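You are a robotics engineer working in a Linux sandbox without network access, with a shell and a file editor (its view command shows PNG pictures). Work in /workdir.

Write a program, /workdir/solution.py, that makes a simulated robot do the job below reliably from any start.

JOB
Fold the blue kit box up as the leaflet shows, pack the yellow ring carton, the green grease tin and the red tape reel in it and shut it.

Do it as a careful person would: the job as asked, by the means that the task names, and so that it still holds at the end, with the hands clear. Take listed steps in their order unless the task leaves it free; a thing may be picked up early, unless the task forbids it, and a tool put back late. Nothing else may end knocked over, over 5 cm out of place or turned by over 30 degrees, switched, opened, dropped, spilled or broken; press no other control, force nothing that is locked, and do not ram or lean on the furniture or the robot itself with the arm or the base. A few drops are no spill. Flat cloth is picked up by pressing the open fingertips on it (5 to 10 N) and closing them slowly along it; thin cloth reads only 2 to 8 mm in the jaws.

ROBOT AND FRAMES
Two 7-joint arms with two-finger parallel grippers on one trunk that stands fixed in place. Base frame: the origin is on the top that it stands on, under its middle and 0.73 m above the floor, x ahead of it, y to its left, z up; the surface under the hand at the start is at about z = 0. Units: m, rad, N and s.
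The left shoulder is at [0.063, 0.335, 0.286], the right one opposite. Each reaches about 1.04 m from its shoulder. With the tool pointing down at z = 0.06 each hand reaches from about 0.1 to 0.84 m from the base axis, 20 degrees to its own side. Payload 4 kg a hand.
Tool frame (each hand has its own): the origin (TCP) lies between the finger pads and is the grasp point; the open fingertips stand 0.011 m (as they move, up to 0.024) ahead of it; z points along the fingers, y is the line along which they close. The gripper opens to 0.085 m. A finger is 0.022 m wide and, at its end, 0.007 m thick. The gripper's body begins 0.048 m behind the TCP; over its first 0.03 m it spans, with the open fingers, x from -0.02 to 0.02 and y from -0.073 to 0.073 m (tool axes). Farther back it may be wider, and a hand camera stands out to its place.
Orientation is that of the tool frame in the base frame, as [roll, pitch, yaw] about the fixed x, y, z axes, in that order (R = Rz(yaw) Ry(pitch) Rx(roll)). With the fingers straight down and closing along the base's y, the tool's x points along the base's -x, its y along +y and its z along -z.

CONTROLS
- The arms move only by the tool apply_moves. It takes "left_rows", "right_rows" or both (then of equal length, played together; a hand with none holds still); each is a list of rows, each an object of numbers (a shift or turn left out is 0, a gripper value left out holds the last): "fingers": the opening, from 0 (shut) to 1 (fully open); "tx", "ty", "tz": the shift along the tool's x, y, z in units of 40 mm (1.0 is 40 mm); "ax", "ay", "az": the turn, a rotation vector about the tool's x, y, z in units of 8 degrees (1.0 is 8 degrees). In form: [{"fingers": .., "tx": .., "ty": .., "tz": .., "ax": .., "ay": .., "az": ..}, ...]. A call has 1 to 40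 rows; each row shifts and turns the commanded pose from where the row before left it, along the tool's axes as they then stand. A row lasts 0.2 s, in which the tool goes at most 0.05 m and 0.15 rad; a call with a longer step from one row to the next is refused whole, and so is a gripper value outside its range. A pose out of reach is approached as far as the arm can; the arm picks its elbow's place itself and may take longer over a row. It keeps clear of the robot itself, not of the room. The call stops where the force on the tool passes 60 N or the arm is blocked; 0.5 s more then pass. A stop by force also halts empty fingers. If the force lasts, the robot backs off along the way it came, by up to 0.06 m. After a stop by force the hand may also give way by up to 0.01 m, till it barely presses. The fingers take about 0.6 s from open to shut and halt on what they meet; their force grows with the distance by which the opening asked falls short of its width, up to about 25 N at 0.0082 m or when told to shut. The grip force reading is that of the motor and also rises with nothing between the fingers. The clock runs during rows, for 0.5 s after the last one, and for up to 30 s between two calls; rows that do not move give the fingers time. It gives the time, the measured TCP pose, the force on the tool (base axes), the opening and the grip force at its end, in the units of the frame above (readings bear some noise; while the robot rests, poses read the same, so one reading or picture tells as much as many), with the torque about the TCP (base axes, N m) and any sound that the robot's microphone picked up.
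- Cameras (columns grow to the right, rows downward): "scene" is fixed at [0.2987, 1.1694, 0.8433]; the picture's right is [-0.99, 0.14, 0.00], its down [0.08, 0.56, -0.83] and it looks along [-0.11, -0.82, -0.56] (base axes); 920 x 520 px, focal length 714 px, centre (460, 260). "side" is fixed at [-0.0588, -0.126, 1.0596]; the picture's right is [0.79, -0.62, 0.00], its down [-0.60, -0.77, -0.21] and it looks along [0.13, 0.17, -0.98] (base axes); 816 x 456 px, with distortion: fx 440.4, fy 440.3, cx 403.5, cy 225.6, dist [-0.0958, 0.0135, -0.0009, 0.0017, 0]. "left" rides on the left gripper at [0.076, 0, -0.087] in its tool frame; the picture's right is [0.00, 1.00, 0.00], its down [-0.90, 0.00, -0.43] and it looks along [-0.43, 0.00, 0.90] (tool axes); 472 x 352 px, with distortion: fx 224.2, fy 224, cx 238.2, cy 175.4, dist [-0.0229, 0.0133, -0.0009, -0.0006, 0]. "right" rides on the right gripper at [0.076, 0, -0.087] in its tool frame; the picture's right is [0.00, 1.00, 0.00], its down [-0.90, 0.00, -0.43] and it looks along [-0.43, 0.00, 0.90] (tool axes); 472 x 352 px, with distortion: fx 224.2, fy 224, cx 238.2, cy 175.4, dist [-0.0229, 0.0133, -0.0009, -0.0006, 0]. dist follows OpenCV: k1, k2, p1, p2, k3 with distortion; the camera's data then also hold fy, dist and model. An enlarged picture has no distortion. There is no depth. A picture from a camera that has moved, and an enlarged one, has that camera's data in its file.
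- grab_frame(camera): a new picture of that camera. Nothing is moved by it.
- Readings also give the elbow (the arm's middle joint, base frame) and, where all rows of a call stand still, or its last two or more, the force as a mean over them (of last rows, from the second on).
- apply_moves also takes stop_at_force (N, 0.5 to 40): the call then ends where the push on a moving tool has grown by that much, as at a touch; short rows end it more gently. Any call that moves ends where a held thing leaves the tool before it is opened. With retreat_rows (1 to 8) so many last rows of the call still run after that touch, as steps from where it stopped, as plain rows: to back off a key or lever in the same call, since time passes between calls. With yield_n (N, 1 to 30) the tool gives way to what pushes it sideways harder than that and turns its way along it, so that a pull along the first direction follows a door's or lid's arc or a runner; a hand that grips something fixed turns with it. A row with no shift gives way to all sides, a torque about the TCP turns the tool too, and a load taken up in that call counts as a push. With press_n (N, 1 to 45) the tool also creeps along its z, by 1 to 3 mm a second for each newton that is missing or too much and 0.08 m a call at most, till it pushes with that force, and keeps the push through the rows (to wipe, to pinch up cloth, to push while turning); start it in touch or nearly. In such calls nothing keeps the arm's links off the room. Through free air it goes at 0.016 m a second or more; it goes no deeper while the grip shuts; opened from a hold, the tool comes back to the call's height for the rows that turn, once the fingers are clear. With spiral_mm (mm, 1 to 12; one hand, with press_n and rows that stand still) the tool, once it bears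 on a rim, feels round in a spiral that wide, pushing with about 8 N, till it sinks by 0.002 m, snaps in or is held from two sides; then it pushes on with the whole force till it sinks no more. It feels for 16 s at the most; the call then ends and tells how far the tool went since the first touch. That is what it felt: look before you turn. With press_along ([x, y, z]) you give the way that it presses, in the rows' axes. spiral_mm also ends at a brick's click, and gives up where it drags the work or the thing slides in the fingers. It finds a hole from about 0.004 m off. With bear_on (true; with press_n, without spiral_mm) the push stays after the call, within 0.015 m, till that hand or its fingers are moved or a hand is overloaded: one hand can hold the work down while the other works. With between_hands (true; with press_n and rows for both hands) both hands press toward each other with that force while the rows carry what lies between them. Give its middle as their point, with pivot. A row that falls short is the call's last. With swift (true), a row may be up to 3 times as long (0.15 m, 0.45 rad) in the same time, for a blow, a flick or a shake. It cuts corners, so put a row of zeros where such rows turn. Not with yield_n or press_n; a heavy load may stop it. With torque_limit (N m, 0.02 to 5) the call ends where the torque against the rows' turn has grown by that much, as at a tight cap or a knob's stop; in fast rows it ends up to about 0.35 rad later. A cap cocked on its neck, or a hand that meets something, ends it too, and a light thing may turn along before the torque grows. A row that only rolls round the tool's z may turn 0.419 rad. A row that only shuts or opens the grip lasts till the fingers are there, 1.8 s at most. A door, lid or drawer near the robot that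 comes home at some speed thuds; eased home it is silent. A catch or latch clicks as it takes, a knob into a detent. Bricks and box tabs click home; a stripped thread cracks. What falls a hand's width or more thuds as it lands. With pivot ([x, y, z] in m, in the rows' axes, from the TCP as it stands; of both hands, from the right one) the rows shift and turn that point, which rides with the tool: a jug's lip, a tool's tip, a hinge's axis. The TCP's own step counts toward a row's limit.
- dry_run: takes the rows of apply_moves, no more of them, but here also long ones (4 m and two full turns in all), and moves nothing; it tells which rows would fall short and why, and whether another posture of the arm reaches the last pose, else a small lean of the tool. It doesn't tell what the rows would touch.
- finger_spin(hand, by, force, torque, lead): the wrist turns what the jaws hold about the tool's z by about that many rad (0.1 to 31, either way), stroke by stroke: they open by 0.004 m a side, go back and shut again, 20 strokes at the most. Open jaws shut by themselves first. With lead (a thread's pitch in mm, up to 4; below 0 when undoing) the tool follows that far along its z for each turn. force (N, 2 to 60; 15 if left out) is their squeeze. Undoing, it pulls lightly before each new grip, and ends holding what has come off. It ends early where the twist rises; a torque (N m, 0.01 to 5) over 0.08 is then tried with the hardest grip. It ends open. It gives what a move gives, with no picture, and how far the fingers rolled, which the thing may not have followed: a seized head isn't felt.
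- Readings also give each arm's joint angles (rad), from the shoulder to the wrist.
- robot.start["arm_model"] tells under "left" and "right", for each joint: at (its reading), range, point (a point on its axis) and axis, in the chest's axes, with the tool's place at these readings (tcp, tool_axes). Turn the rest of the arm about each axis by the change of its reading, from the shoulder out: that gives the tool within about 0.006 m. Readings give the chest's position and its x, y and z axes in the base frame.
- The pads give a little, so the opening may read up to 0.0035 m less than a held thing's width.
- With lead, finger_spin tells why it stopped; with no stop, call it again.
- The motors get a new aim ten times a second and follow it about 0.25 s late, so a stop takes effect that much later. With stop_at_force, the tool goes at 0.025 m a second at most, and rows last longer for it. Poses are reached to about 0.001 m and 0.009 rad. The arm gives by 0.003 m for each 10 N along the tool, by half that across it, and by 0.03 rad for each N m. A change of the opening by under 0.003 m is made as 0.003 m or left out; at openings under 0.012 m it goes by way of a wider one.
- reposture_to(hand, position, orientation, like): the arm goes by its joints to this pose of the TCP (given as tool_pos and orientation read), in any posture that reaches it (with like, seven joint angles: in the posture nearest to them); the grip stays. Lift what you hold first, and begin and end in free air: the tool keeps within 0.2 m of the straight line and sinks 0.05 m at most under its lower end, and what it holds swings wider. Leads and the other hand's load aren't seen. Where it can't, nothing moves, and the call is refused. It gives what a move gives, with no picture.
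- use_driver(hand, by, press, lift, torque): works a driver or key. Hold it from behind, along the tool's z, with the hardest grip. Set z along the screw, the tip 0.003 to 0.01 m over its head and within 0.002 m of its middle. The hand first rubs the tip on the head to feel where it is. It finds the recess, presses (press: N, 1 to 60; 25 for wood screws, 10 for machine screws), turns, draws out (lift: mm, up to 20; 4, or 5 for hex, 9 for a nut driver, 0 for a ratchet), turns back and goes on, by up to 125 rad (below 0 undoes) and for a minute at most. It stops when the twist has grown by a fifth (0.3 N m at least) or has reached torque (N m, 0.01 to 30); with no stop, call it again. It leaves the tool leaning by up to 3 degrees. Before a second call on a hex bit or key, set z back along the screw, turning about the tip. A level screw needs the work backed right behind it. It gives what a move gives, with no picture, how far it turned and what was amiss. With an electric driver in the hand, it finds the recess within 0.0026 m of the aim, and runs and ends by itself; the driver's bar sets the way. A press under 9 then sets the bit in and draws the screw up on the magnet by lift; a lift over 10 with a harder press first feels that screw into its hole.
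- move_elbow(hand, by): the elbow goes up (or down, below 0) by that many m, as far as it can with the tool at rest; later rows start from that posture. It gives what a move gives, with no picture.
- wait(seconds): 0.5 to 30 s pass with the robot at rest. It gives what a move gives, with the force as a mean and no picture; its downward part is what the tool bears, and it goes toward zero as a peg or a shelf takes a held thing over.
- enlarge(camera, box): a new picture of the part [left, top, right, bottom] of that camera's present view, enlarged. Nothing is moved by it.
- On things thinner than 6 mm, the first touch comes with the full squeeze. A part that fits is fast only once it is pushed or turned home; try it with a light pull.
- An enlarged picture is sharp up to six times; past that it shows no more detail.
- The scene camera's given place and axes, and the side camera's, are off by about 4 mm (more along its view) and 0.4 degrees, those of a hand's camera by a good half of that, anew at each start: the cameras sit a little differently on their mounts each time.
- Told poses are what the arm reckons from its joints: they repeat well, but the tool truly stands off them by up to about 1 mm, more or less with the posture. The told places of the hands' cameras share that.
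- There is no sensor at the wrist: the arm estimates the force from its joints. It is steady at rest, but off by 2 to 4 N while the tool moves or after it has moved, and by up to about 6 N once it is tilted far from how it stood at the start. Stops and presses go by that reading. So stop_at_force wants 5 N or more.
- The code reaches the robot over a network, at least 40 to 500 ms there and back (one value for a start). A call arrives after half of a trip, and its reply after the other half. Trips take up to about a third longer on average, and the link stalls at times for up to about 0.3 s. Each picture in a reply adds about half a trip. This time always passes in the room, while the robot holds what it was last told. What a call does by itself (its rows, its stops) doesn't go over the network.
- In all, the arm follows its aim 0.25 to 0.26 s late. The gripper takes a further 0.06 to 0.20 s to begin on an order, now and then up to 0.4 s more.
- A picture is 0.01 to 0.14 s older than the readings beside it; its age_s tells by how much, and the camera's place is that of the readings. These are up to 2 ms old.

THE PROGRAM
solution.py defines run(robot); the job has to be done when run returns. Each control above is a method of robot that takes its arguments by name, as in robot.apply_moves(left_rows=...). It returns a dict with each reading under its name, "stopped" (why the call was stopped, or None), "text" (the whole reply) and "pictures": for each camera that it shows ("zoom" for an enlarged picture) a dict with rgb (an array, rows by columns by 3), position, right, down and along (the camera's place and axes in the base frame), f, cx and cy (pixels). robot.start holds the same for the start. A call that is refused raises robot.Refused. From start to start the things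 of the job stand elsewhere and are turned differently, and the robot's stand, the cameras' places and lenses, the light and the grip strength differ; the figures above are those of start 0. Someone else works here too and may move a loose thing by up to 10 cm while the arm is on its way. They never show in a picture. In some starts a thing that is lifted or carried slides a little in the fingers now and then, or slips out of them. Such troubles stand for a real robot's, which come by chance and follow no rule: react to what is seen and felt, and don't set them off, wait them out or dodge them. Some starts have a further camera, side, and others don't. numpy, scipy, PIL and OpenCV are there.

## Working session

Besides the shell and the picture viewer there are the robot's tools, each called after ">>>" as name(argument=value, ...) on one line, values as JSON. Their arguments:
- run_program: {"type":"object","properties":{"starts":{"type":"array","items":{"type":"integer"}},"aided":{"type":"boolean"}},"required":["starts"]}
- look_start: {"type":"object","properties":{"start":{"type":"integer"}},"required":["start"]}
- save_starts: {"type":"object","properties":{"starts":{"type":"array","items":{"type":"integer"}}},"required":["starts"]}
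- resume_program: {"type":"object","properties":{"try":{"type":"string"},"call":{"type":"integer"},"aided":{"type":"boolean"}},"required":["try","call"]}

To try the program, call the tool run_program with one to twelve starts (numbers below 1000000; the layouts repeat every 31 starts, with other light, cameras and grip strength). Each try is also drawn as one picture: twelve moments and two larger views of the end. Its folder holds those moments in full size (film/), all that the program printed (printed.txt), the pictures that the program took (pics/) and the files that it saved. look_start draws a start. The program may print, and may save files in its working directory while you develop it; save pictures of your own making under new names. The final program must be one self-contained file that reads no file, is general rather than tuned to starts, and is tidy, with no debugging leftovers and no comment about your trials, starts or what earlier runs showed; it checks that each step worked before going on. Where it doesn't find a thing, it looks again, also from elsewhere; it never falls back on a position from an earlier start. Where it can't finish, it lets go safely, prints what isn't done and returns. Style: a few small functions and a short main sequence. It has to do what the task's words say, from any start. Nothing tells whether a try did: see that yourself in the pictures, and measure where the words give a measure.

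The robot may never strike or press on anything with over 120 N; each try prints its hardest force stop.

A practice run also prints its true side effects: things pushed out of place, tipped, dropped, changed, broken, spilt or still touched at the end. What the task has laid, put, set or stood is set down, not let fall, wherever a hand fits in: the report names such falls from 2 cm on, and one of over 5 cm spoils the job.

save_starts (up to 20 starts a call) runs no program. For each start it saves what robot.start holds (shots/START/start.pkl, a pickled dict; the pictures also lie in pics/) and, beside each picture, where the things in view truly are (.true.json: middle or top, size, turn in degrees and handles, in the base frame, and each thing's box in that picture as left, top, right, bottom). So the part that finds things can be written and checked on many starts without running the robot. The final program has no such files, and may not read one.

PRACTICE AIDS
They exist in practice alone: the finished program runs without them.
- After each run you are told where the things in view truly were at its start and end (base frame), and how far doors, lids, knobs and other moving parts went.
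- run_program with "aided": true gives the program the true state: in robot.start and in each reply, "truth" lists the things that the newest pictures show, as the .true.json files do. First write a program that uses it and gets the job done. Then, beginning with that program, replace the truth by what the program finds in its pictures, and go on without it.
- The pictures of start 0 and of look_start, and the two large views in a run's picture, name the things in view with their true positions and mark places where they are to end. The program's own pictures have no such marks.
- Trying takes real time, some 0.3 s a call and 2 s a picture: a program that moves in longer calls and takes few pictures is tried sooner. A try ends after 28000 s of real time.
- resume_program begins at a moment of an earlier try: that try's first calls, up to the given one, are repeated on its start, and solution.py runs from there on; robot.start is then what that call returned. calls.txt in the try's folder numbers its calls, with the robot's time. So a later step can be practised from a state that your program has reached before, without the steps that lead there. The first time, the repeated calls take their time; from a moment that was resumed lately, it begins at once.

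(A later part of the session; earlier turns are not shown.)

```bash
cd /workdir; ls; wc -l src/*.py; cat mk2; cat exp/r1.py
```

```text
ch.py
col.py
col2.py
ear1.py
ear2.py
ed.py
exp
fake.py
geo.py
i0.py
i1.py
i1s.py
i2.py
il.py
layouts.py
lib.py
map1.py
mk
mk2
mont.py
ov.py
pics
pole.py
rect.py
rm1.py
rm2.py
rm3.py
rm4.py
runs
shots
solution.py
src
src_bak1
src_bak2
src_bak3
src_bak4
start0
sv1.py
t1.py
t2.py
t3.py
t4.py
t4all.sh
t4sum.sh
t5.py
t6.py
t7.py
topview.py
v
v1.py
v2.py
v3.py
v4.py
v4s.py
v5.py
v6.py
v7.py
v8.py
v8s.py
vlog.py
  326 src/a_geom.py
  410 src/b_vision.py
  492 src/c_motion.py
  439 src/d_jobs.py
   25 src/dev.py
  303 src/e_main.py
 1995 total
#!/bin/sh
cd /workdir; cat src/a_geom.py src/b_vision.py src/c_motion.py $(ls src/d_*.py src/e_*.py 2>/dev/null) src/dev.py "$@" > solution.py
import glob, copy
OVERRIDE, LIMIT, UNTIL, TALK = False, 4, None, True
ORIGINAL = NO_SIDE = False
class Stop(Exception): pass
LOG = {'pics': [], 'looks': [], 'states': []}
short = lambda n: ''.join(w[0] for w in n.split())


def truth_box(tap, values, since):
    v = values.copy(); fresh = []
    b = tap.truth.get('blue kit box')
    if b and b['at'] >= since:
        v[:3] = b['centre'][0] * 1000, b['centre'][1] * 1000, values[2] + wrap(b['yaw'] - values[2]); fresh += [0, 1, 2]
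    for i, n in enumerate(HINGES):
        t = tap.truth.get(n)
        if t and t['at'] >= since: v[3 + i] = t['now']; fresh.append(3 + i)
    return v, fresh


def dump():
    pickle.dump(LOG, open('log.pkl', 'wb'))


def instrument(tap):
    G = globals()
    picture0, locate0, item0, perform0, arrange0 = World.picture, locate_box, locate_item, perform, arrange

    def picture(self, camera, reply=None):
        first = reply is not None
        reply = reply or self.arms.call('grab_frame', camera=camera)
        pic = picture0(self, camera, reply)
        pic.index, pic.time = len(LOG['pics']), tap.now
        LOG['pics'].append(dict(camera=camera, first=first, balls=pic.robot_balls, mount=self.mounts[camera], time=tap.now,
                                data={k: v for k, v in reply['pictures'][camera].items() if k != 'rgb'}))
        return pic
    World.picture = picture

    play0 = Arms.play
    def play(self, steps, carrying=False):
        try: play0(self, steps, carrying)
        except Trouble:
            import sys; f = sys._getframe(1); names = []
            while f and f.f_code.co_name not in ('perf', 'work'):
                names.append(f.f_code.co_name + (str(f.f_locals.get('index', '')) if f.f_code.co_name == 'perform' else '')); f = f.f_back
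            print(f" <{tap.n} {'<'.join(names[:3])}", *[f"{HANDS[s][0]}{self.measured(s)[:3, 3].round().astype(int).tolist()}F{self.reading(s, 'ft_force').round().astype(int).tolist()}".replace(' ', '') for s in HANDS], end='>')
            raise
    Arms.play = play

    settle0 = Arms.settle
    def settle(self):
        d = [length(1000 * self.reading(s, "elbow") - elbow_place(joints(self.pose[s], s), s)) for s in HANDS]
        m = [apart(self.pose[s], self.measured(s)) for s in HANDS]
        LOG.setdefault('drift', []).append((tap.n, d, m))
        if max(d) > 110 or np.max(m) > 8: print(f' (drift {max(d):.0f} short {np.max(m):.0f} @{tap.n})', end='')
        settle0(self)
    Arms.settle = settle

    def locate(world, pictures, guess=None, unsure=(), hinges=False):
        prior = world.box.copy()
        ok = locate0(world, pictures, guess, unsure, hinges)
        true, fresh = truth_box(tap, world.box, pictures[0].time - 0.01)
        LOG['looks'].append(dict(kind='box', pics=[p.index for p in pictures], prior=prior, unsure=list(unsure), fit=world.box.copy(), ok=ok and ok.share, true=true, fresh=fresh, job=LOG.get('job')))
        names = ['x', 'y', 'yaw'] + [short(n) for n in HINGES]
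        err = true - world.box
        bad = [f'{names[i]} {world.box[i]:.0f}/{true[i]:.0f}' for i in fresh if abs(err[i]) > (3 if i < 2 else 1.5 if i == 2 else 7) and names[i] not in ('wt', 'iw') and not (names[i].endswith('e') and true[i] < 0)]
        LOG['lost'] = 0 if ok else LOG.get('lost', 0) + 1
        if LOG['lost'] > 40: print('STOP lost'); raise Stop
        if (bad or not ok) and TALK and LOG['lost'] < 3: print(' !' + ('' if ok else 'LOST'), ','.join(bad[:4]), end=';')
        if unsure and ok: print('>' + ','.join(f'{true[3 + HINGES.index(n)]:.0f}' for n in unsure if n in list(unsure)[:1] or not n.endswith('ear')), f'mv{length(true[:2] - prior[:2]):.0f}' * int(length(true[:2] - prior[:2]) > 5), f'clicks{world.arms.clicks}' * ('front wall' in unsure), end='')
        if OVERRIDE and fresh:
            if abs(err[:2]).max() > 3 or abs(err[2]) > 1.5: world.box[:3] = true[:3]
            world.box[3:] = np.where(abs(err[3:]) > 7, true[3:], world.box[3:])
            return ok or Fit(world.box, 1, dict.fromkeys(PANELS, 9), {})
        return ok
    G['locate_box'] = locate

    def locate_it(world, pictures, name, reach=130):
        prior = world.item_pose(name)
        ok = item0(world, pictures, name, reach)
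        t = tap.truth.get(ITEMS[name].colour + ' ' + name); t = t if t and t['at'] >= pictures[0].time - 0.01 else None
        LOG['looks'].append(dict(kind='item', name=name, pics=[p.index for p in pictures], prior=prior, reach=reach, fit=world.item_pose(name), ok=ok, true=t, packed=name in world.packed, box=world.box.copy()))
        if t:
            true = place(t['centre'][0] * 1000, t['centre'][1] * 1000, t['yaw']); d = length(true[:2, 3] - world.item_pose(name)[:2, 3])
            if TALK and (d > (4 if reach < 100 else 15) and ok or not ok and reach < 100): print(' !', name, 'seen' if ok else 'unseen', f'off {d:.0f}', end='; ')
            if OVERRIDE and reach < 100 and (d > 3 or not ok) and length(true[:2, 3] - prior[:2, 3]) < reach:
                old = spot_of(prior)[2]; world.put(name, place(*true[:2, 3], old + wrap(2 * (t['yaw'] - old)) / 2 * (not ITEMS[name].round))); return True
        return ok
    G['locate_item'] = locate_it

    def perf(world, job, c):
        LOG['job'] = job.name; save(world)
        if world.tries[job.name] >= (14 if job.name.startswith('move') else LIMIT) or UNTIL and job.name.startswith(UNTIL): print('STOP before', job.name, [int(a) for a in world.box[3:]]); raise Stop
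        print(f"[{tap.n}] {short(job.name[9:]) if job.name.startswith('fold') else job.name.split()[0] + ' ' * bool(job.held) + (job.held or '').split(' ')[-1]} {'RL'[int(c.side[0, 0]) > 0]}{c.cost:.0f}/{c.slack:.0f}", end=''); t0 = tap.n
        LOG.setdefault('choices', []).append((tap.n, tap.now, job.name, {k: float(v[0, 0]) for k, v in vars(c).items() if np.shape(v) == (1, 1)}, world.box.copy()))
        try: perform0(world, job, c)
        except Trouble as e: print(' ', end=''); raise
        finally:
            dump()
            for k, t in tap.truth.items():
                if k in PANELS or any(w in k for w in ('kit box', 'inside', *ITEMS)) or 'centre' not in t: continue
                old = LOG.setdefault('others', {}).setdefault(k, t['centre']); d = 1000 * length(np.subtract(old, t['centre']))
                if d > 1.5: print(f' *{k} moved {d:.0f}*', end=''); LOG['others'][k] = t['centre']
        print(end=' ')
    G['perform'] = perf

    def save(world):
        LOG['states'].append(dict(n=tap.n, time=tap.now, world={k: copy.deepcopy(v) for k, v in vars(world).items() if k not in ('robot', 'arms', 'room')},
                                  arms={k: copy.deepcopy(v) for k, v in vars(world.arms).items() if k not in ('robot', 'readings')},
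                                  where=np.r_[world.arms.measured(LEFT)[:3, 3], world.arms.measured(RIGHT)[:3, 3]]))
        if not os.path.exists('room.pkl'):
            room = {k: v for k, v in vars(world.room).items() if k not in ('pictures', 'space')}; pickle.dump(room, open('room.pkl', 'wb'))

    def arr(world, *a, **k):
        save(world); return arrange0(world, *a, **k)
    G['arrange'] = arr


def load_room(folder):
    room = Room.__new__(Room); vars(room).update(pickle.load(open(folder + '/room.pkl', 'rb')))
    room.space = signed_distance(np.arange(0, 800, room.STEP) < room.heights[..., None], room.STEP)
    return room


def restore(tap):
    if 'left_tool_pos' not in tap.start: tap.start = dict(tap.start, **tap.wait(seconds=0.5))
    tap.start.setdefault('pictures', {})
    world = World(tap); where = np.r_[world.arms.measured(LEFT)[:3, 3], world.arms.measured(RIGHT)[:3, 3]]
    for f in sorted(glob.glob('/workdir/runs/*/log.pkl'))[::-1]:
        if 'from' in pickle.load(open(f, 'rb')) and ORIGINAL: continue
        for s in pickle.load(open(f, 'rb'))['states']:
            if abs(s['time'] - tap.start['time']) < 30 and abs(s['where'] - where).max() < 1.5:
                vars(world).update(s['world']); world.tries = Counter(); vars(world.arms).update(s['arms']); world.room = load_room(os.path.dirname(f)); tap.n = s['n']; LOG['from'] = (os.path.dirname(f).split('/')[-1], s['n'])
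                return world
    raise Exception('no state')


run0 = run


def run(robot):
    tap = Tap(robot); instrument(tap)
    if NO_SIDE and robot.start.get('time', 1) == 0: tap.start = dict(tap.start, pictures={k: v for k, v in tap.start['pictures'].items() if k != 'side'})
    LOG['others'] = {k: t['centre'] for k, t in tap.truth.items() if 'centre' in t}
    if robot.start.get('time', 1) > 0:
        world = restore(tap); G = globals(); G['World'] = lambda r: world; G['survey'] = lambda w: None
    try: run0(tap)
    except Stop: pass
    finally: dump(); print(f'end {tap.now:.0f}s cpu {time.process_time():.0f}')
```

```bash
cd /workdir; cat src/a_geom.py
```

```text
"""Fold the blue kit box, pack the carton, the tin and the reel in it and shut it.

Lengths are in mm and angles in degrees, except where the robot is spoken to.
Poses are 4 x 4 matrices, and most functions take whole arrays of them.
"""
import re
from collections import Counter, namedtuple
from contextlib import suppress
from functools import cached_property, partial
from types import SimpleNamespace

import cv2
import numpy as np
from scipy import ndimage
from scipy.optimize import least_squares
from scipy.spatial.transform import Rotation

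X, Y, Z = range(3)
LEFT, RIGHT = 1, -1
HANDS = {LEFT: "left", RIGHT: "right"}
RNG = np.random.default_rng(0)


class Trouble(Exception):
    """A step did not go as planned."""


# ---------------------------------------------------------------- geometry

def sin(angle):
    return np.sin(np.radians(angle))


def cos(angle):
    return np.cos(np.radians(angle))


def bearing(x, y):
    return np.degrees(np.arctan2(y, x))


def wrap(angle):
    return (angle + 180) % 360 - 180


def length(vectors):
    return np.sqrt(np.einsum("...i,...i", vectors, vectors))


def shift(x=0.0, y=0.0, z=0.0):
    pose = np.tile(np.eye(4), np.broadcast(x, y, z).shape + (1, 1))
    pose[..., 0, 3], pose[..., 1, 3], pose[..., 2, 3] = x, y, z
    return pose


def turn(axis, angle):
    i, j = (axis + 1) % 3, (axis + 2) % 3
    pose = np.tile(np.eye(4), np.shape(angle) + (1, 1))
    pose[..., i, i] = pose[..., j, j] = cos(angle)
    pose[..., j, i], pose[..., i, j] = sin(angle), -sin(angle)
    return pose


def place(x, y, yaw):
    return shift(x, y) @ turn(Z, yaw)


def spot_of(pose):
    """The x, y and yaw of a pose."""
    return pose[0, 3], pose[1, 3], bearing(pose[0, 0], pose[1, 0])


def inverse(pose):
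    return np.linalg.inv(pose)


def apply(pose, points):
    return points @ pose[..., :3, :3].swapaxes(-1, -2) + pose[..., None, :3, 3]


def aim(yaw, lean_x=0.0, lean_y=0.0):
    """Fingers down and hand camera toward yaw, the wrist leaning toward +x and +y."""
    return turn(X, -lean_y) @ turn(Y, lean_x) @ turn(Z, yaw) @ turn(X, 180)


def search(cost, ranges, islands=16, rounds=18, size=24, guess=None, enough=-np.inf):
    """Minimise cost by cross-entropy searches run side by side, dropping the poor ones.

    ranges maps each name to (low, high) or to a list of choices. cost is given all
    candidates at once, as columns under those names. Returns the best and its cost.
    """
    names = list(ranges)
    chosen = np.array([isinstance(ranges[name], list) for name in names])
    low, high = np.array([(min(ranges[name]), max(ranges[name])) for name in names], float).T
    mean = RNG.uniform(low, high, (islands, len(names)))
    for i, name in enumerate(names):
        if chosen[i]:
            mean[:, i] = RNG.permutation(np.resize(RNG.permutation(ranges[name]), islands))
        if guess and name in guess:
            mean[:max(1, islands // 4), i] = guess[name]
    spread = np.tile(np.where(chosen, 0, (high - low) / 4), (islands, 1))
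    best = mean
    for step in range(rounds):
        trials = mean[:, None] + spread[:, None] * RNG.normal(size=(len(mean), size, len(names)))
        trials = np.clip(trials, low, high)
        trials[:, 0], trials[:, 1] = best, mean
        columns = trials.reshape(-1, len(names)).T[..., None]
        costs = cost(SimpleNamespace(**dict(zip(names, columns)))).reshape(-1, size)
        elite = np.take_along_axis(trials, costs.argsort(1)[:, :size // 5, None], 1)
        spread = 0.55 * spread + 0.5 * np.sqrt(((elite - mean[:, None]) ** 2).mean(1))
        keep = costs.min(1).argsort()[:max(2, len(mean) // 2) if step % 4 == 3 else None]
        best, mean, spread = elite[keep, 0], elite[keep].mean(1), spread[keep]
        if costs.min() <= enough:
            break
    return SimpleNamespace(**dict(zip(names, best[0]))), costs.min()


def one(choice):
    """A result of search in the form in which its cost takes candidates."""
    return SimpleNamespace(**{name: np.full((1, 1), value) for name, value in vars(choice).items()})


# ---------------------------------------------------------------- the arms

UPPER_ARM, FOREARM, WRIST_TO_TOOL = 421, 314, 310
OPEN, PAD_HALF_WIDTH, PAD_THICKNESS = 85, 11, 7
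HAND_CAMERA = shift(76, 0, -87) @ turn(Y, -25.5) @ turn(Z, 90)
FINGER_BALLS = 8
PALM_BALLS = [(0, 0, -95, 40), (80, 0, -92, 21), (50, 0, -108, 16), (-46, 0, -100, 26),
              (0, 0, -140, 46), (55, 20, -160, 28), (55, -20, -160, 28), (0, 0, -195, 46)]
HAND_BALLS = FINGER_BALLS + 2 + len(PALM_BALLS)


def tip(width):
    """How far the fingertips stand ahead of the tool's origin at this opening."""
    return np.sqrt(57.5 ** 2 - (37 - (OPEN - width) / 2) ** 2) - 33


def shoulder(side):
    return shift(60, 330 * side, 286)


def joints(tool, side):
    """Joints 1, 2 and 4 to 7 that put the tool there with the elbow straight up."""
    wrist = tool[..., :3, 3] - WRIST_TO_TOOL * tool[..., :3, 2] - shoulder(side)[..., :3, 3]
    span = np.clip(length(wrist), 150, UPPER_ARM + FOREARM - 1)
    bend = np.arccos((span ** 2 - UPPER_ARM ** 2 - FOREARM ** 2) / (2 * UPPER_ARM * FOREARM))
    azimuth = bearing(wrist[..., 0], wrist[..., 1])
    stoop = (bearing(wrist[..., 2], length(wrist[..., :2]))
             - bearing(UPPER_ARM + FOREARM * np.cos(bend), FOREARM * np.sin(bend)))
    hand = turn(Y, -stoop - np.degrees(bend)) @ turn(Z, -azimuth) @ tool
    return np.stack([azimuth, stoop, np.degrees(bend), bearing(hand[..., 0, 2], hand[..., 1, 2]),
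                     bearing(hand[..., 2, 2], length(hand[..., :2, 2])),
                     bearing(hand[..., 2, 0], -hand[..., 2, 1])], -1)


def tool_pose(angles, side):
    azimuth, stoop, bend, twist, nod, roll = np.moveaxis(angles, -1, 0)
    return (shoulder(side) @ turn(Z, azimuth) @ turn(Y, stoop) @ shift(z=UPPER_ARM)
            @ turn(Y, bend) @ shift(z=FOREARM) @ turn(Z, twist) @ turn(Y, nod)
            @ turn(Z, roll + 180) @ shift(z=WRIST_TO_TOOL))


def elbow_place(angles, side):
    azimuth, stoop = angles[..., 0], angles[..., 1]
    way = np.stack([sin(stoop) * cos(azimuth), sin(stoop) * sin(azimuth), cos(stoop)], -1)
    return shoulder(side)[..., :3, 3] + UPPER_ARM * way


def joint_slack(tool, side, angles):
    """How far, about in mm, the arm is from its limits and from a straight wrist."""
    span = length(tool[..., :3, 3] - WRIST_TO_TOOL * tool[..., :3, 2] - shoulder(side)[..., :3, 3])
    azimuth, _, _, twist, nod, roll = np.moveaxis(angles, -1, 0)
    return np.min([span - 265, 710 - span, 160 - abs(azimuth), 2 * (110 - nod), 155 - abs(roll),
                   150 * (sin(nod) * (cos(twist) + 0.5 * abs(sin(twist))) - 0.2)], 0)


def hand_balls(width):
    """Balls (x, y, z, radius) that cover a hand, in its tool frame; fingers first."""
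    end, face = tip(width), width / 2
    finger = [(-6.5, face + 3.5, end - 4.5, 5), (6.5, face + 3.5, end - 4.5, 5),
              (0, face + 4, end - 21, 11), (0, face + 14, end - 46, 18)]
    knuckle = (0, 43 + 0.07 * width, -64 - 0.2 * width, 24)
    return np.array([(x, y * half, z, radius) for x, y, z, radius in finger + [knuckle]
                     for half in (1, -1)] + PALM_BALLS)


def arm_balls(tool, width, side, angles):
    """Middles and radii of balls that cover hand and arm, for a row of poses and openings."""
    hand = np.array([hand_balls(w) for w in np.broadcast_to(width, tool.shape[-3])])
    top, elbow = shoulder(side)[..., :3, 3], elbow_place(angles, side)
    wrist = tool[..., :3, 3] - WRIST_TO_TOOL * tool[..., :3, 2]
    limbs = ([wrist + 55 * tool[..., :3, 2]] + [wrist + s * (elbow - wrist) for s in (0, .25, .5, .75)]
             + [elbow + s * (top - elbow) for s in (0, .2, .4, .58)])
    middles = np.concatenate([apply(tool, hand[..., :3]), np.stack(limbs, -2)], -2)
    radii = np.r_[hand[0, :, 3], 52, 66, 54, 56, 64, 80, 66, 60, 56]
    return middles.astype(np.float32), radii.astype(np.float32)


def gap_between(first, second):
    """The least gap between two sets of balls."""
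    (a, a_radii), (b, b_radii) = first, second
    squares = (a * a).sum(-1)[..., None] + (b * b).sum(-1)[..., None, :] - 2 * a @ b.swapaxes(-1, -2)
    return (np.sqrt(np.maximum(squares, 0)) - (a_radii[:, None] + b_radii)).min((-1, -2))


# ---------------------------------------------------------------- the box and what goes in it

CARD, WALL_HEIGHT, ITEM_HEIGHT = 3, 42, 18
Panel = namedtuple("Panel", "parent hinge outline")
Block = namedtuple("Block", "into half rounding")


def blank():
    """The flat blank: x across it, y toward the lid. A hinge is (x, y, outward direction)."""
    def mirrored(half):
        return half + [(-x, y) for x, y in half[::-1]]

    panels = {
        "base": Panel(None, None, mirrored([(81.5, -81.6), (81.5, 81.7)])),
        "front wall": Panel("base", (0, -81.6, -90), mirrored([(83, -120.6), (83, -81.6)])),
        "wall top": Panel("front wall", (0, -120.6, -90), mirrored([(79, -127.5), (79, -120.6)])),
        "inner wall": Panel("wall top", (0, -127.5, -90), mirrored([(76, -163.5), (79, -127.5)])),
        "back wall": Panel("base", (0, 81.7, 90), mirrored([(83, 81.7), (83, 120.5)])),
        "lid": Panel("back wall", (0, 120.5, 90), mirrored([(77, 120.5), (77, 273.6)])),
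        "lid flap": Panel("lid", (0, 273.6, 90), mirrored([(72, 273.6), (60, 304)]))}
    for name, s in (("left", -1), ("right", 1)):
        side = name + " side"
        for part, parent, (x, y, outward), outline in (
                (" side", "base", (81.5, 0, 90 - 90 * s),
                 [(81.5, -78.3), (120.5, -78.3), (120.5, 78.3), (81.5, 78.3)]),
                (" front ear", side, (102, -78.3, -90),
                 [(84.5, -127.5), (108, -127.5), (119, -108), (119, -78.3), (84.5, -78.3)]),
                (" back ear", side, (102, 78.3, 90),
                 [(84.5, 78.3), (119, 78.3), (119, 105), (108, 124), (84.5, 124)]),
                (" lid wing", "lid", (77, 208, 90 - 90 * s),
                 [(77, 127), (83, 128), (89, 131.5), (97, 140.5), (103, 150.5), (107.5, 162),
                  (107.5, 255), (77, 266)])):
            panels[name + part] = Panel(parent, (s * x, y, outward),
                                        [(s * u, v) for u, v in outline[::s]])
    return panels


PANELS = blank()
HINGES = list(PANELS)[1:]
SIDES = ["left side", "right side"]
EARS = [name for name in HINGES if name.endswith("ear")]
WINGS = [name for name in HINGES if name.endswith("wing")]
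ROLLED = ["front wall", "wall top", "inner wall"]
BOUNDS = {name: np.c_[(np.min(panel.outline, 0), np.max(panel.outline, 0)), (0, CARD)]
          for name, panel in PANELS.items()}
INSIDE = np.array([(-68, -61), (68, 64.5)])
Item = namedtuple("Item", "colour length width round")
ITEMS = {"ring carton": Item("yellow", 70, 42, False), "grease tin": Item("green", 50, 50, True),
         "tape reel": Item("red", 54, 54, True)}


def carried_by(names):
    """These panels and all that hang on them."""
    children = [name for name in HINGES if PANELS[name].parent in names]
    return [*names, *carried_by(children)] if children else list(names)


def folded(angles):
    """For each panel, the move from the flat blank to its place at these hinge angles."""
    poses = {"base": shift()}
    for name in HINGES:
        hinge = shift(z=CARD / 2) @ place(*PANELS[name].hinge)
        poses[name] = poses[PANELS[name].parent] @ hinge @ turn(Y, -angles[name]) @ inverse(hinge)
    return poses


def border(outline, step):
    """Points along a closed outline, and the outline's direction at each."""
    points, ways = [], []
    for a, b in zip(np.array(outline, float), np.roll(outline, -1, 0)):
        count = int(np.ceil(length(b - a) / step))
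        points += [a + (b - a) * (i + 0.5) / count for i in range(count)]
        ways += [(b - a) / length(b - a)] * count
    return np.array(points), np.array(ways)


def lifted(points, z):
    return np.c_[points, np.full(len(points), z)]


def box_points(angles, step, panels=PANELS):
    """Points along the edges of the panels, in the box's frame."""
    return np.vstack([apply(pose, lifted(np.vstack([border(PANELS[name].outline, step)[0],
                                                    PANELS[name].outline]), CARD / 2))
                      for name, pose in folded(angles).items() if name in panels])


def standing(angles, but=()):
    """The panels that stand off the table, as blocks in the box's frame."""
    return [Block(shift(*-BOUNDS[name].mean(0)) @ inverse(pose), np.ptp(BOUNDS[name], axis=0) / 2, 0)
            for name, pose in folded(angles).items() if name not in but
            and apply(pose, lifted(PANELS[name].outline, 0))[:, 2].max() > 8]


def item_block(name, pose):
    item = ITEMS[name]
    rounding = item.round * item.width / 2
    return Block(inverse(pose @ shift(z=ITEM_HEIGHT / 2)),
                 np.array([item.length / 2 - rounding, item.width / 2 - rounding, ITEM_HEIGHT / 2]), rounding)


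def gap_to_blocks(middles, radii, blocks):
    """The least gap between each set of balls and the blocks."""
    points = middles.reshape(-1, 3).T.astype(np.float32)
    gap = np.full(points.shape[1], 999, np.float32)
    for into, half, rounding in blocks:
        into = into.astype(np.float32)
        x, y, z = abs(into[:3, :3] @ points + into[:3, 3:]) - half[:, None].astype(np.float32)
        flat = np.hypot(np.maximum(x, 0), np.maximum(y, 0)) + np.minimum(np.maximum(x, y), 0) - rounding
        gap = np.minimum(gap, np.where(z > 0, np.hypot(np.maximum(flat, 0), z), flat))
    return (gap.reshape(middles.shape[:-1]) - radii).min(-1)


def item_rim(name, z=0.0):
    item = ITEMS[name]
    if item.round:
        ways = np.arange(0, 360, 15)
        return lifted(np.c_[cos(ways), sin(ways)] * item.width / 2, z)
    corners = np.array([(1, 1), (-1, 1), (-1, -1), (1, -1)]) * (item.length, item.width) / 2
    return lifted(np.r_[corners, border(corners, 20)[0]], z)
```

```bash
cd /workdir; cat src/b_vision.py
```

```text
# ---------------------------------------------------------------- pictures

class Picture:
    """An undistorted picture, sorted by colour, with the place of its camera."""

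    def __init__(self, camera, data, mount, robot_balls):
        self.camera, self.robot_balls = camera, robot_balls
        self.told = shift(*np.multiply(data["position"], 1000))
        axes = np.transpose([data["right"], data["down"], data["along"]])
        self.told[:3, :3] = Rotation.from_matrix(axes).as_matrix()
        self.pose = self.told @ mount
        self.focal = np.array([data["f"], data.get("fy", data["f"])])
        self.centre = np.array([data["cx"], data["cy"]]) - 0.5
        lens = np.eye(3)
        lens[:2, :2], lens[:2, 2] = np.diag(self.focal), self.centre
        rgb = cv2.undistort(np.ascontiguousarray(data["rgb"]), lens,
                            np.array(data.get("dist", np.zeros(5)), float)).astype(np.float32)
        self.size, self.rgb = np.array(rgb.shape[1::-1]), cv2.GaussianBlur(rgb, (0, 0), 0.8)
        self.sort_colours()

    def sort_colours(self):
        """The wood of the table serves as the white balance."""
        logs = np.log(self.rgb + 8)
        red, blue = logs[..., 0] - logs[..., 1], logs[..., 2] - logs[..., 1]
        wood = (red - blue > 0.5) & (abs(red + 0.7 * blue) < 0.3)
        cast = 0.07, -0.11
        if wood.mean() > 0.05:
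            wood &= red - blue > np.median((red - blue)[wood])
            cast = np.median(red[wood]) - 0.255, np.median(blue[wood]) + 0.37
        red, blue = red - cast[0], blue - cast[1]
        warmth, tint, lit = red - blue, red + 0.69 * blue, logs.max(-1) > 4
        self.colours = {"blue": warmth < -0.42,
                        "wood": (warmth > 0.28) & (abs(tint) < 0.12) & lit,
                        "surely wood": (warmth > 0.45) & (abs(tint) < 0.12) & lit,
                        "yellow": (tint < -0.13) & (red > -0.1) & (blue < -0.22) & lit,
                        "green": (red < -0.2) & (blue < 0.05),
                        "red": (red > 0.35) & (tint > 0.28) & lit,
                        "glare": (logs.min(-1) > 5) & (warmth < 0.25)}
        self.coolness = -warmth

    @property
    def eye(self):
        return self.pose[:3, 3]

    def project(self, points, pose=None):
        """Pixels of points; those behind the camera land far outside the picture."""
        local = apply(inverse(self.pose if pose is None else pose), points)
        return local[..., :2] / np.maximum(local[..., 2:], 1e-3) * self.focal + self.centre

    def rays(self, pixels):
        rays = lifted((pixels - self.centre) / self.focal, 1) @ self.pose[:3, :3].T
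        return rays / length(rays)[:, None]

    def holds(self, pixels, margin=0):
        return ((pixels >= margin) & (pixels <= self.size - 1 - margin)).all(-1)

    def read(self, image, pixels, order=0):
        return ndimage.map_coordinates(image.astype(np.float32, copy=False),
                                       np.moveaxis(pixels[..., ::-1], -1, 0), order=order)

    def hidden(self, points):
        """Whether the robot stands between the camera and each point."""
        middles, radii = self.robot_balls
        middles, points = middles - self.eye, points - self.eye
        rays = points / length(points)[:, None]
        along = rays @ middles.T
        covered = (middles ** 2).sum(-1) - along ** 2 < (radii + 1) ** 2
        linkage = (self.camera in HANDS.values()) & (rays @ self.pose[:3, :3] @ (0, 1, -0.33) > 0)
        return linkage | (covered & (along > 0) & (length(middles) > radii + 5)
                          & (along < length(points)[:, None])).any(-1)

    @cached_property
    def votes(self):
        """Rays that miss the robot, each with a vote for (1) or against (-1) blue card."""
        pixels = grid((2, 2), self.size - 2, 2.5).reshape(-1, 3)[:, :2]
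        pixels = pixels[~self.hidden(self.eye + 600 * self.rays(pixels))]
        return self.rays(pixels), np.clip(4 * self.read(self.coolness, pixels, 1) - 1, -1, 1)


def from_above(pictures, colour, points):
    """Whether any picture shows this colour at each of the points."""
    return np.any([picture.read(picture.colours[colour], picture.project(points))
                   for picture in pictures], 0)


def grid(low, high, step):
    ticks = [np.arange(a, b, step) for a, b in zip(low, high)]
    return np.stack(np.meshgrid(*ticks, [0.0], indexing="ij"), -1)[..., 0, :]


# ---------------------------------------------------------------- finding the box

Fit = namedtuple("Fit", "values share hits misses")


def prisms():
    """Each panel, and each tab, as (panel, outline, bounding planes, which faces are blue)."""
    shapes = [(name, panel.outline) for name, panel in PANELS.items()]
    shapes += [("inner wall", [(x, -166.5), (x + 34, -166.5), (x + 34, -163.5), (x, -163.5)])
               for x in (-62, 28)]
    for name, outline in shapes:
        middles, ways = border(outline, 1000)
        normals = ways[:, ::-1] * (1, -1)
        planes = np.r_[np.c_[lifted(normals, 0), -(normals * middles).sum(1)],
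                       [(0, 0, -1, 0), (0, 0, 1, -CARD)]]
        joined = [any(cv2.pointPolygonTest(np.float32(other), tuple(point), False) > 0
                      for _, other in shapes) for point in middles + 0.5 * normals]
        yield name, outline, planes, np.array(joined + [True, True])


PRISMS = list(prisms())


def cast_rays(origin, rays, poses, behind=(np.inf, False)):
    """How far each ray goes until it meets one of the panels in poses, and whether it is blue there."""
    depth, blue = (np.full(len(rays), value) for value in behind)
    rays = np.ascontiguousarray(rays.T, np.float32)
    for name, _, planes, blue_faces in PRISMS:
        if name in poses:
            planes = planes @ inverse(poses[name])
            rate = np.float32(planes[:, :3]) @ rays + np.float32(1e-12)
            reach = np.float32(-planes[:, :3] @ origin - planes[:, 3])[:, None] / rate
            entry = np.where(rate < 0, reach, 0)
            first = entry.max(0)
            hit = first < np.minimum(np.where(rate > 0, reach, np.inf).min(0), depth)
            depth[hit], blue[hit] = first[hit], blue_faces[entry[:, hit].argmax(0)]
    return depth, blue


def edge_marks():
    """Points on the edges of both faces of the flat blank: panel, point and direction."""
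    marks = [(list(PANELS).index(name), *point, z, *way, 0) for name, outline, _, _ in PRISMS
             for point, way in zip(*border(outline, 5)) for z in (0, CARD)]
    marks = np.array(marks)
    return marks[:, 0].astype(int), marks[:, 1:4], marks[:, 4:]


MARK_PANEL, MARK_POINT, MARK_WAY = edge_marks()


def box_state(values):
    """Panel poses in the room from x, y, yaw and the hinge angles."""
    values = np.moveaxis(values, -1, 0)
    return {name: place(*values[:3]) @ pose
            for name, pose in folded(dict(zip(HINGES, values[3:]))).items()}


def marks_at(poses, marks, ahead=0):
    stack = np.stack(list(poses.values()), -3)[..., MARK_PANEL[marks], :, :]
    return apply(stack, (MARK_POINT + ahead * MARK_WAY)[marks, None])[..., 0, :]


def blue_borders(picture, poses):
    """The marks at which blue should end in the picture: index, pixel and outward normal."""
    marks = np.arange(len(MARK_PANEL))
    points = marks_at(poses, marks)
    marks = marks[picture.holds(picture.project(points), 5) & ~picture.hidden(points)]
    pixels, eye = picture.project(points[marks]), picture.eye
    normals = (picture.project(marks_at(poses, marks, 1)) - pixels)[:, ::-1] * (1, -1)
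    normals /= length(normals)[:, None] + 1e-9
    depths, blue = zip(*(cast_rays(eye, picture.rays(pixels + s * normals), poses) for s in (-.2, .2, -2, 2)))
    seen = ((blue[0] != blue[1]) & (blue[0] == blue[2]) & (blue[1] == blue[3])
            & (np.minimum(*depths[:2]) > length(points[marks] - eye) - 4))
    return marks[seen], pixels[seen], (normals * np.where(blue[0], 1, -1)[:, None])[seen]


def border_offsets(picture, pixels, normals, reach):
    """How many pixels farther out the blue really ends; NaN where it doesn't within reach."""
    def along(image, steps):
        return picture.read(image, pixels[:, None] + steps[..., None] * normals[:, None], 1)

    steps = np.arange(-reach - 1, reach + 1.1, 0.5)
    blue = along(picture.coolness, steps) > 0.25
    ends = np.where(blue[:, :-1] & ~blue[:, 1:], steps[1:], 99)
    steps = np.take_along_axis(ends, abs(ends).argmin(1)[:, None], 1) + np.arange(-2.5, 2.6, 0.5)
    change = sum(np.diff(along(picture.rgb[..., channel], steps)) ** 2 for channel in (0, 2)) + 1e-6
    offsets = np.average(steps[:, 1:] - 0.25, 1, change)
    return np.where(abs(offsets) < reach, offsets, np.nan)


def agreement(pictures, values):
    """For each expected bit of border: its panel, and whether the pictures show it there."""
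    poses, panels, found = box_state(values), [], []
    for picture in pictures:
        marks, pixels, normals = blue_borders(picture, poses)
        panels.append(MARK_PANEL[marks])
        found.append(np.isfinite(border_offsets(picture, pixels, normals, 2.5)))
    return np.concatenate(panels), np.concatenate(found)


def mount_pose(values):
    x, y, z, a, b, c = np.moveaxis(values, -1, 0)
    return shift(x, y, z) @ turn(X, a) @ turn(Y, b) @ turn(Z, c)


def fit_borders(pictures, values, doubt, cameras=()):
    """Fit the box's values, each within its doubt, and the mounts of the named cameras."""
    count = len(values)
    prior = np.r_[values, np.zeros(6 * len(cameras))]
    doubt = np.r_[doubt, [2.5, 2.5, 2.5, 0.3, 0.3, 0.3] * len(cameras)]
    values = prior.copy()
    for reach in (9, 7, 5, 3, 2, 2):
        nudged = values + 0.01 * np.r_[np.zeros((1, len(values))), np.eye(len(values))]
        poses = box_state(nudged[:, :count])
        matrix, vector = np.diag(doubt ** -2.0), (prior - values) / doubt ** 2
        for picture in pictures:
            eyes = picture.pose[None]
            if picture.camera in cameras:
                at = count + 6 * cameras.index(picture.camera)
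                eyes = picture.told @ mount_pose(nudged[:, at:at + 6])
                picture.pose = eyes[0]
            marks, pixels, normals = blue_borders(picture, {name: p[0] for name, p in poses.items()})
            offsets = border_offsets(picture, pixels, normals, reach)
            slopes = ((picture.project(marks_at(poses, marks), eyes)[1:] - pixels) * normals).sum(-1) / 0.01
            weights = np.nan_to_num(0.5 / (1 + (3 * offsets / reach) ** 2))
            matrix += (slopes * weights) @ slopes.T
            vector += slopes @ (weights * np.nan_to_num(offsets))
        values += np.linalg.solve(matrix, vector)
    return values[:count], dict(zip(cameras, mount_pose(values[count:].reshape(-1, 6))))


def rough_place(pictures, values, reach, twist):
    """The place, within reach and twist of values, at which the box covers most blue."""
    faces = []
    for name, pose in folded(dict(zip(HINGES, values[3:]))).items():
        points = grid(BOUNDS[name][0, :2] + 4, BOUNDS[name][1, :2], 22).reshape(-1, 3)
        faces.append(apply(pose, points + (0, 0, CARD)))
    faces = np.vstack(faces)
    blues = [cv2.GaussianBlur(np.float32(p.colours["blue"]) - 1.5 * np.float32(p.colours["wood"]),
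                              (0, 0), 2) for p in pictures]

    def cost(p):
        points = apply(place(p.x, p.y, p.yaw)[:, 0], faces)
        votes = sum(picture.read(blue, picture.project(points)) for picture, blue in zip(pictures, blues))
        return -np.clip(votes, -1.5, 1).mean(-1)

    x, y, yaw = values[:3]
    best, _ = search(cost, {"x": (x - reach, x + reach), "y": (y - reach, y + reach),
                            "yaw": (yaw - twist, yaw + twist)}, islands=32, rounds=20)
    return np.r_[best.x, best.y, best.yaw, values[3:]]


def with_angles(values, angles):
    return np.r_[values[:3], list({**dict(zip(HINGES, values[3:])), **angles}.values())]


def rough_angles(pictures, values, hinges):
    """The values with the angles of these hinges at which the box covers most blue."""
    def part(angles, moving):
        poses = box_state(with_angles(values, dict(zip(hinges, angles))))
        return {name: pose for name, pose in poses.items() if (name in carried_by(hinges)) == moving}

    def cost(angles):
        poses = part(angles, True)
        return 0.4 * abs(angles - now).sum() - sum(
            picture.votes[1][cast_rays(picture.eye, picture.votes[0], poses, rest)[1]].sum()
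            for picture, rest in zip(pictures, rests))

    now = np.array([values[3 + HINGES.index(name)] for name in hinges])
    rests = [cast_rays(picture.eye, picture.votes[0], part(now, False)) for picture in pictures]
    best, _ = search(lambda p: np.apply_along_axis(cost, 1, np.hstack(list(vars(p).values()))),
                     {name: (-55 * (name in EARS), 112) for name in hinges}, islands=min(2 * len(hinges), 6),
                     rounds=10, size=15, guess=dict(zip(hinges, now)))
    return with_angles(values, vars(best))


def fit_box(pictures, values, unsure=()):
    """The box's values close to these, the share of its borders that agree, and each panel's tally."""
    doubt = [6 if name in unsure else 3 if abs(angle) > 3 else 0.3 for name, angle in zip(HINGES, values[3:])]
    values, _ = fit_borders(pictures, values, np.r_[8, 8, 3, doubt])
    panels, found = agreement(pictures, values)
    return Fit(values, found.sum() / (len(found) + 15),
               *(dict(zip(PANELS, np.bincount(panels[which], minlength=len(PANELS)))) for which in (found, ~found)))


# ---------------------------------------------------------------- finding the items

Sighting = namedtuple("Sighting", "x y yaw doubt")
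COMPASS = np.c_[cos(np.arange(0, 360, 10)), sin(np.arange(0, 360, 10))]


def fit_item(picture, name, pixels):
    """The place at which the item's outline fits round these pixels, which may leave out its sides."""
    def misfit(values):
        *spot, blur = values
        top, foot = ((picture.project(apply(place(*spot), rim)) @ COMPASS.T).max(0) + blur for rim in rims)
        return np.r_[np.clip(extent, top, np.maximum(top, foot)) - extent, 1.5 * blur] * scale

    rims = item_rim(name, ITEM_HEIGHT + 1), item_rim(name, 1)
    extent = (pixels @ COMPASS.T).max(0)
    ray = picture.rays(pixels.mean(0)[None])[0]
    distance = (picture.eye[Z] - ITEM_HEIGHT) / max(-ray[Z], 0.05)
    scale = distance / picture.focal[0]
    if not 500 < len(pixels) * scale ** 2 < 15000:
        return None
    fit = min((least_squares(misfit, [*(picture.eye + distance * ray)[:2], yaw, 0], loss="soft_l1", max_nfev=25)
               for yaw in ([0] if ITEMS[name].round else [0, 60, 120])), key=lambda f: f.cost)
    outline = apply(place(*fit.x[:3]), np.vstack(rims))
    unseen = np.mean(~picture.holds(picture.project(outline), 3) | picture.hidden(outline))
    return Sighting(*fit.x[:3], 3 * np.abs(fit.fun).mean() + (1 + max(abs(fit.x[3]) - 1, 0)) * scale / max(-ray[Z], 0.05)
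                    + 20 * unseen)


def sightings(pictures, name):
    """Everything of the item's colour and about its shape, surest first. Glare may whiten it."""
    found = []
    for picture in pictures:
        colour = picture.colours[ITEMS[name].colour]
        for mask in (colour, colour | picture.colours["glare"]):
            count, labels = cv2.connectedComponents(cv2.morphologyEx(np.uint8(mask), cv2.MORPH_CLOSE, np.ones((5, 5))))
            found += [fit_item(picture, name, np.argwhere(labels == label)[:, ::-1])
                      for label in range(1, count) if colour[labels == label].sum() > 40]
    return sorted({s for s in found if s and s.doubt < 35}, key=lambda s: s.doubt)


# ---------------------------------------------------------------- the room

def signed_distance(solid, step):
    outside, inside = ndimage.distance_transform_edt(~solid), ndimage.distance_transform_edt(solid)
    return np.float32(step * np.where(solid, 0.5 - inside, outside - 0.5))


class Room:
    """The table, the walls at its back and ends, and whatever stands on it for good."""
    STEP = 10
    STAND_HEIGHT, STAND_SLOPE, CLUTTER_HEIGHT = 275, 1.96, 100

    def __init__(self, pictures, box, items):
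        self.pictures, self.box = pictures, box
        self.find_table()
        self.low = np.array([-950.0, -1100.0, 0.0])
        cells = grid(self.low[:2], (950, 1100), self.STEP)
        points = apply(self.frame, cells)
        on_table = self.on_table(points)
        trunk = self.trunk_heights(points, 0)
        bare = from_above(pictures, "wood", points) | self.under_blank(points, 15)
        bare |= self.trunk_heights(points, 25) > 0
        for item in items:
            bare |= length(points[..., :2] - item[:2]) < 60
        taken = ndimage.binary_opening(on_table & ~bare, np.ones((3, 3)))
        heights = np.maximum(self.clutter_heights(taken), trunk)
        heights[(cells[..., 0] > self.extent[1, 0]) | (cells[..., 1] < self.extent[0, 1])
                | (cells[..., 1] > self.extent[1, 1])] = 2000
        self.heights = heights
        self.space = signed_distance(np.arange(0, 800, self.STEP) < heights[..., None], self.STEP)
        self.floor = signed_distance(taken | ~on_table, self.STEP)[..., None]
        self.into = (inverse(self.frame @ shift(*self.low))[:3] / self.STEP).astype(np.float32)
        self.not_bare = points[::4, ::4][taken[::4, ::4]]

    def unknown(self, middle, reach):
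        """Points of the table top, within reach of middle, that no picture has shown to be bare."""
        return self.not_bare[length(self.not_bare - middle) < reach]

    def on_table(self, points):
        points = apply(inverse(self.frame), points)[..., :2]
        return ((points > self.extent[0]) & (points < self.extent[1])).all(-1)

    def under_blank(self, points, margin):
        x, y, _ = np.moveaxis(apply(inverse(self.box), points), -1, 0)
        return (abs(x) < np.interp(y, (-165, -128, 124, 255, 304), (76, 120, 120, 108, 60)) + margin) & (
            abs(y - 69) < 235 + margin)

    @staticmethod
    def trunk_heights(points, margin):
        """The arms' feet and the mast between them, which leans back."""
        x, y = points[..., 0], abs(points[..., 1])
        return np.select([(x < 15 + margin) & (x > -350) & (y < 28 + margin),
                          np.hypot(x - 60, y - 330) < 52 + margin,
                          (np.hypot(x, y) < 54 + margin) | (abs(x) < 88 + margin) & (y < 28 + margin)],
                         [215 - 4.2 * x, 330, 120])

    def find_table(self):
        """frame has its x across the table toward the back wall; extent is the table in it."""
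        points = grid((-900, -1100), (1100, 1100), self.STEP)
        wood = ndimage.binary_opening(from_above(self.pictures, "surely wood", points), np.ones((4, 4)))
        labels, _ = ndimage.label(wood)
        wood &= np.bincount(labels.ravel())[labels] > 150
        ways = np.arange(0, 180, 0.5)
        across = points[wood][:, :2] @ np.array([cos(ways), sin(ways)])
        way = ways[np.ptp(np.percentile(across, (0.5, 99.5), axis=0), axis=0).argmin()]
        print_on_leaflet = from_above(self.pictures, "blue", points) & ~self.under_blank(points, 30)
        offsets = apply(turn(Z, -way), points[print_on_leaflet] - self.box[:3, 3])
        self.frame = turn(Z, way + 180 * (np.sign(offsets[abs(offsets[:, 1]) < 500, 0]).sum() < 0))
        feet = apply(inverse(self.frame), np.array([shoulder(side)[:3, 3] for side in HANDS]))[:, :2]
        known = np.r_[apply(inverse(self.frame), points[wood])[:, :2], feet + (60, 150), feet - (0, 150)]
        self.extent = np.array([known.min(0), known.max(0)]) + [[-5], [5]]

    def clutter_heights(self, taken):
        """What reaches far back is a leaflet's stand, which slopes away; the rest is low."""
        runs, _ = ndimage.label(taken, [[0, 1, 0]] * 3)
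        rows = np.indices(taken.shape)[0]
        behind = rows - ndimage.minimum(rows, runs, np.arange(runs.max() + 1))[runs]
        slope = np.minimum(self.STAND_SLOPE * self.STEP * (behind + 1), self.STAND_HEIGHT)
        deep = np.bincount(runs.ravel())[runs] * self.STEP > 110
        heights = taken * np.where(deep, slope, self.CLUTTER_HEIGHT)
        return ndimage.grey_dilation(heights, (1, 5))

    def lookup(self, field, points):
        cells = self.into[:, :3] @ points.reshape(-1, 3).T.astype(np.float32) + self.into[:, 3:] + 0.5
        index = np.ravel_multi_index(cells.astype(int), field.shape, mode="clip")
        return field.ravel()[index].reshape(points.shape[:-1])

    def gap(self, points):
        return self.lookup(self.space, points)

    def floor_gap(self, points):
        """How far inside the bare table top each point lies, seen from above."""
        return self.lookup(self.floor, points)
```

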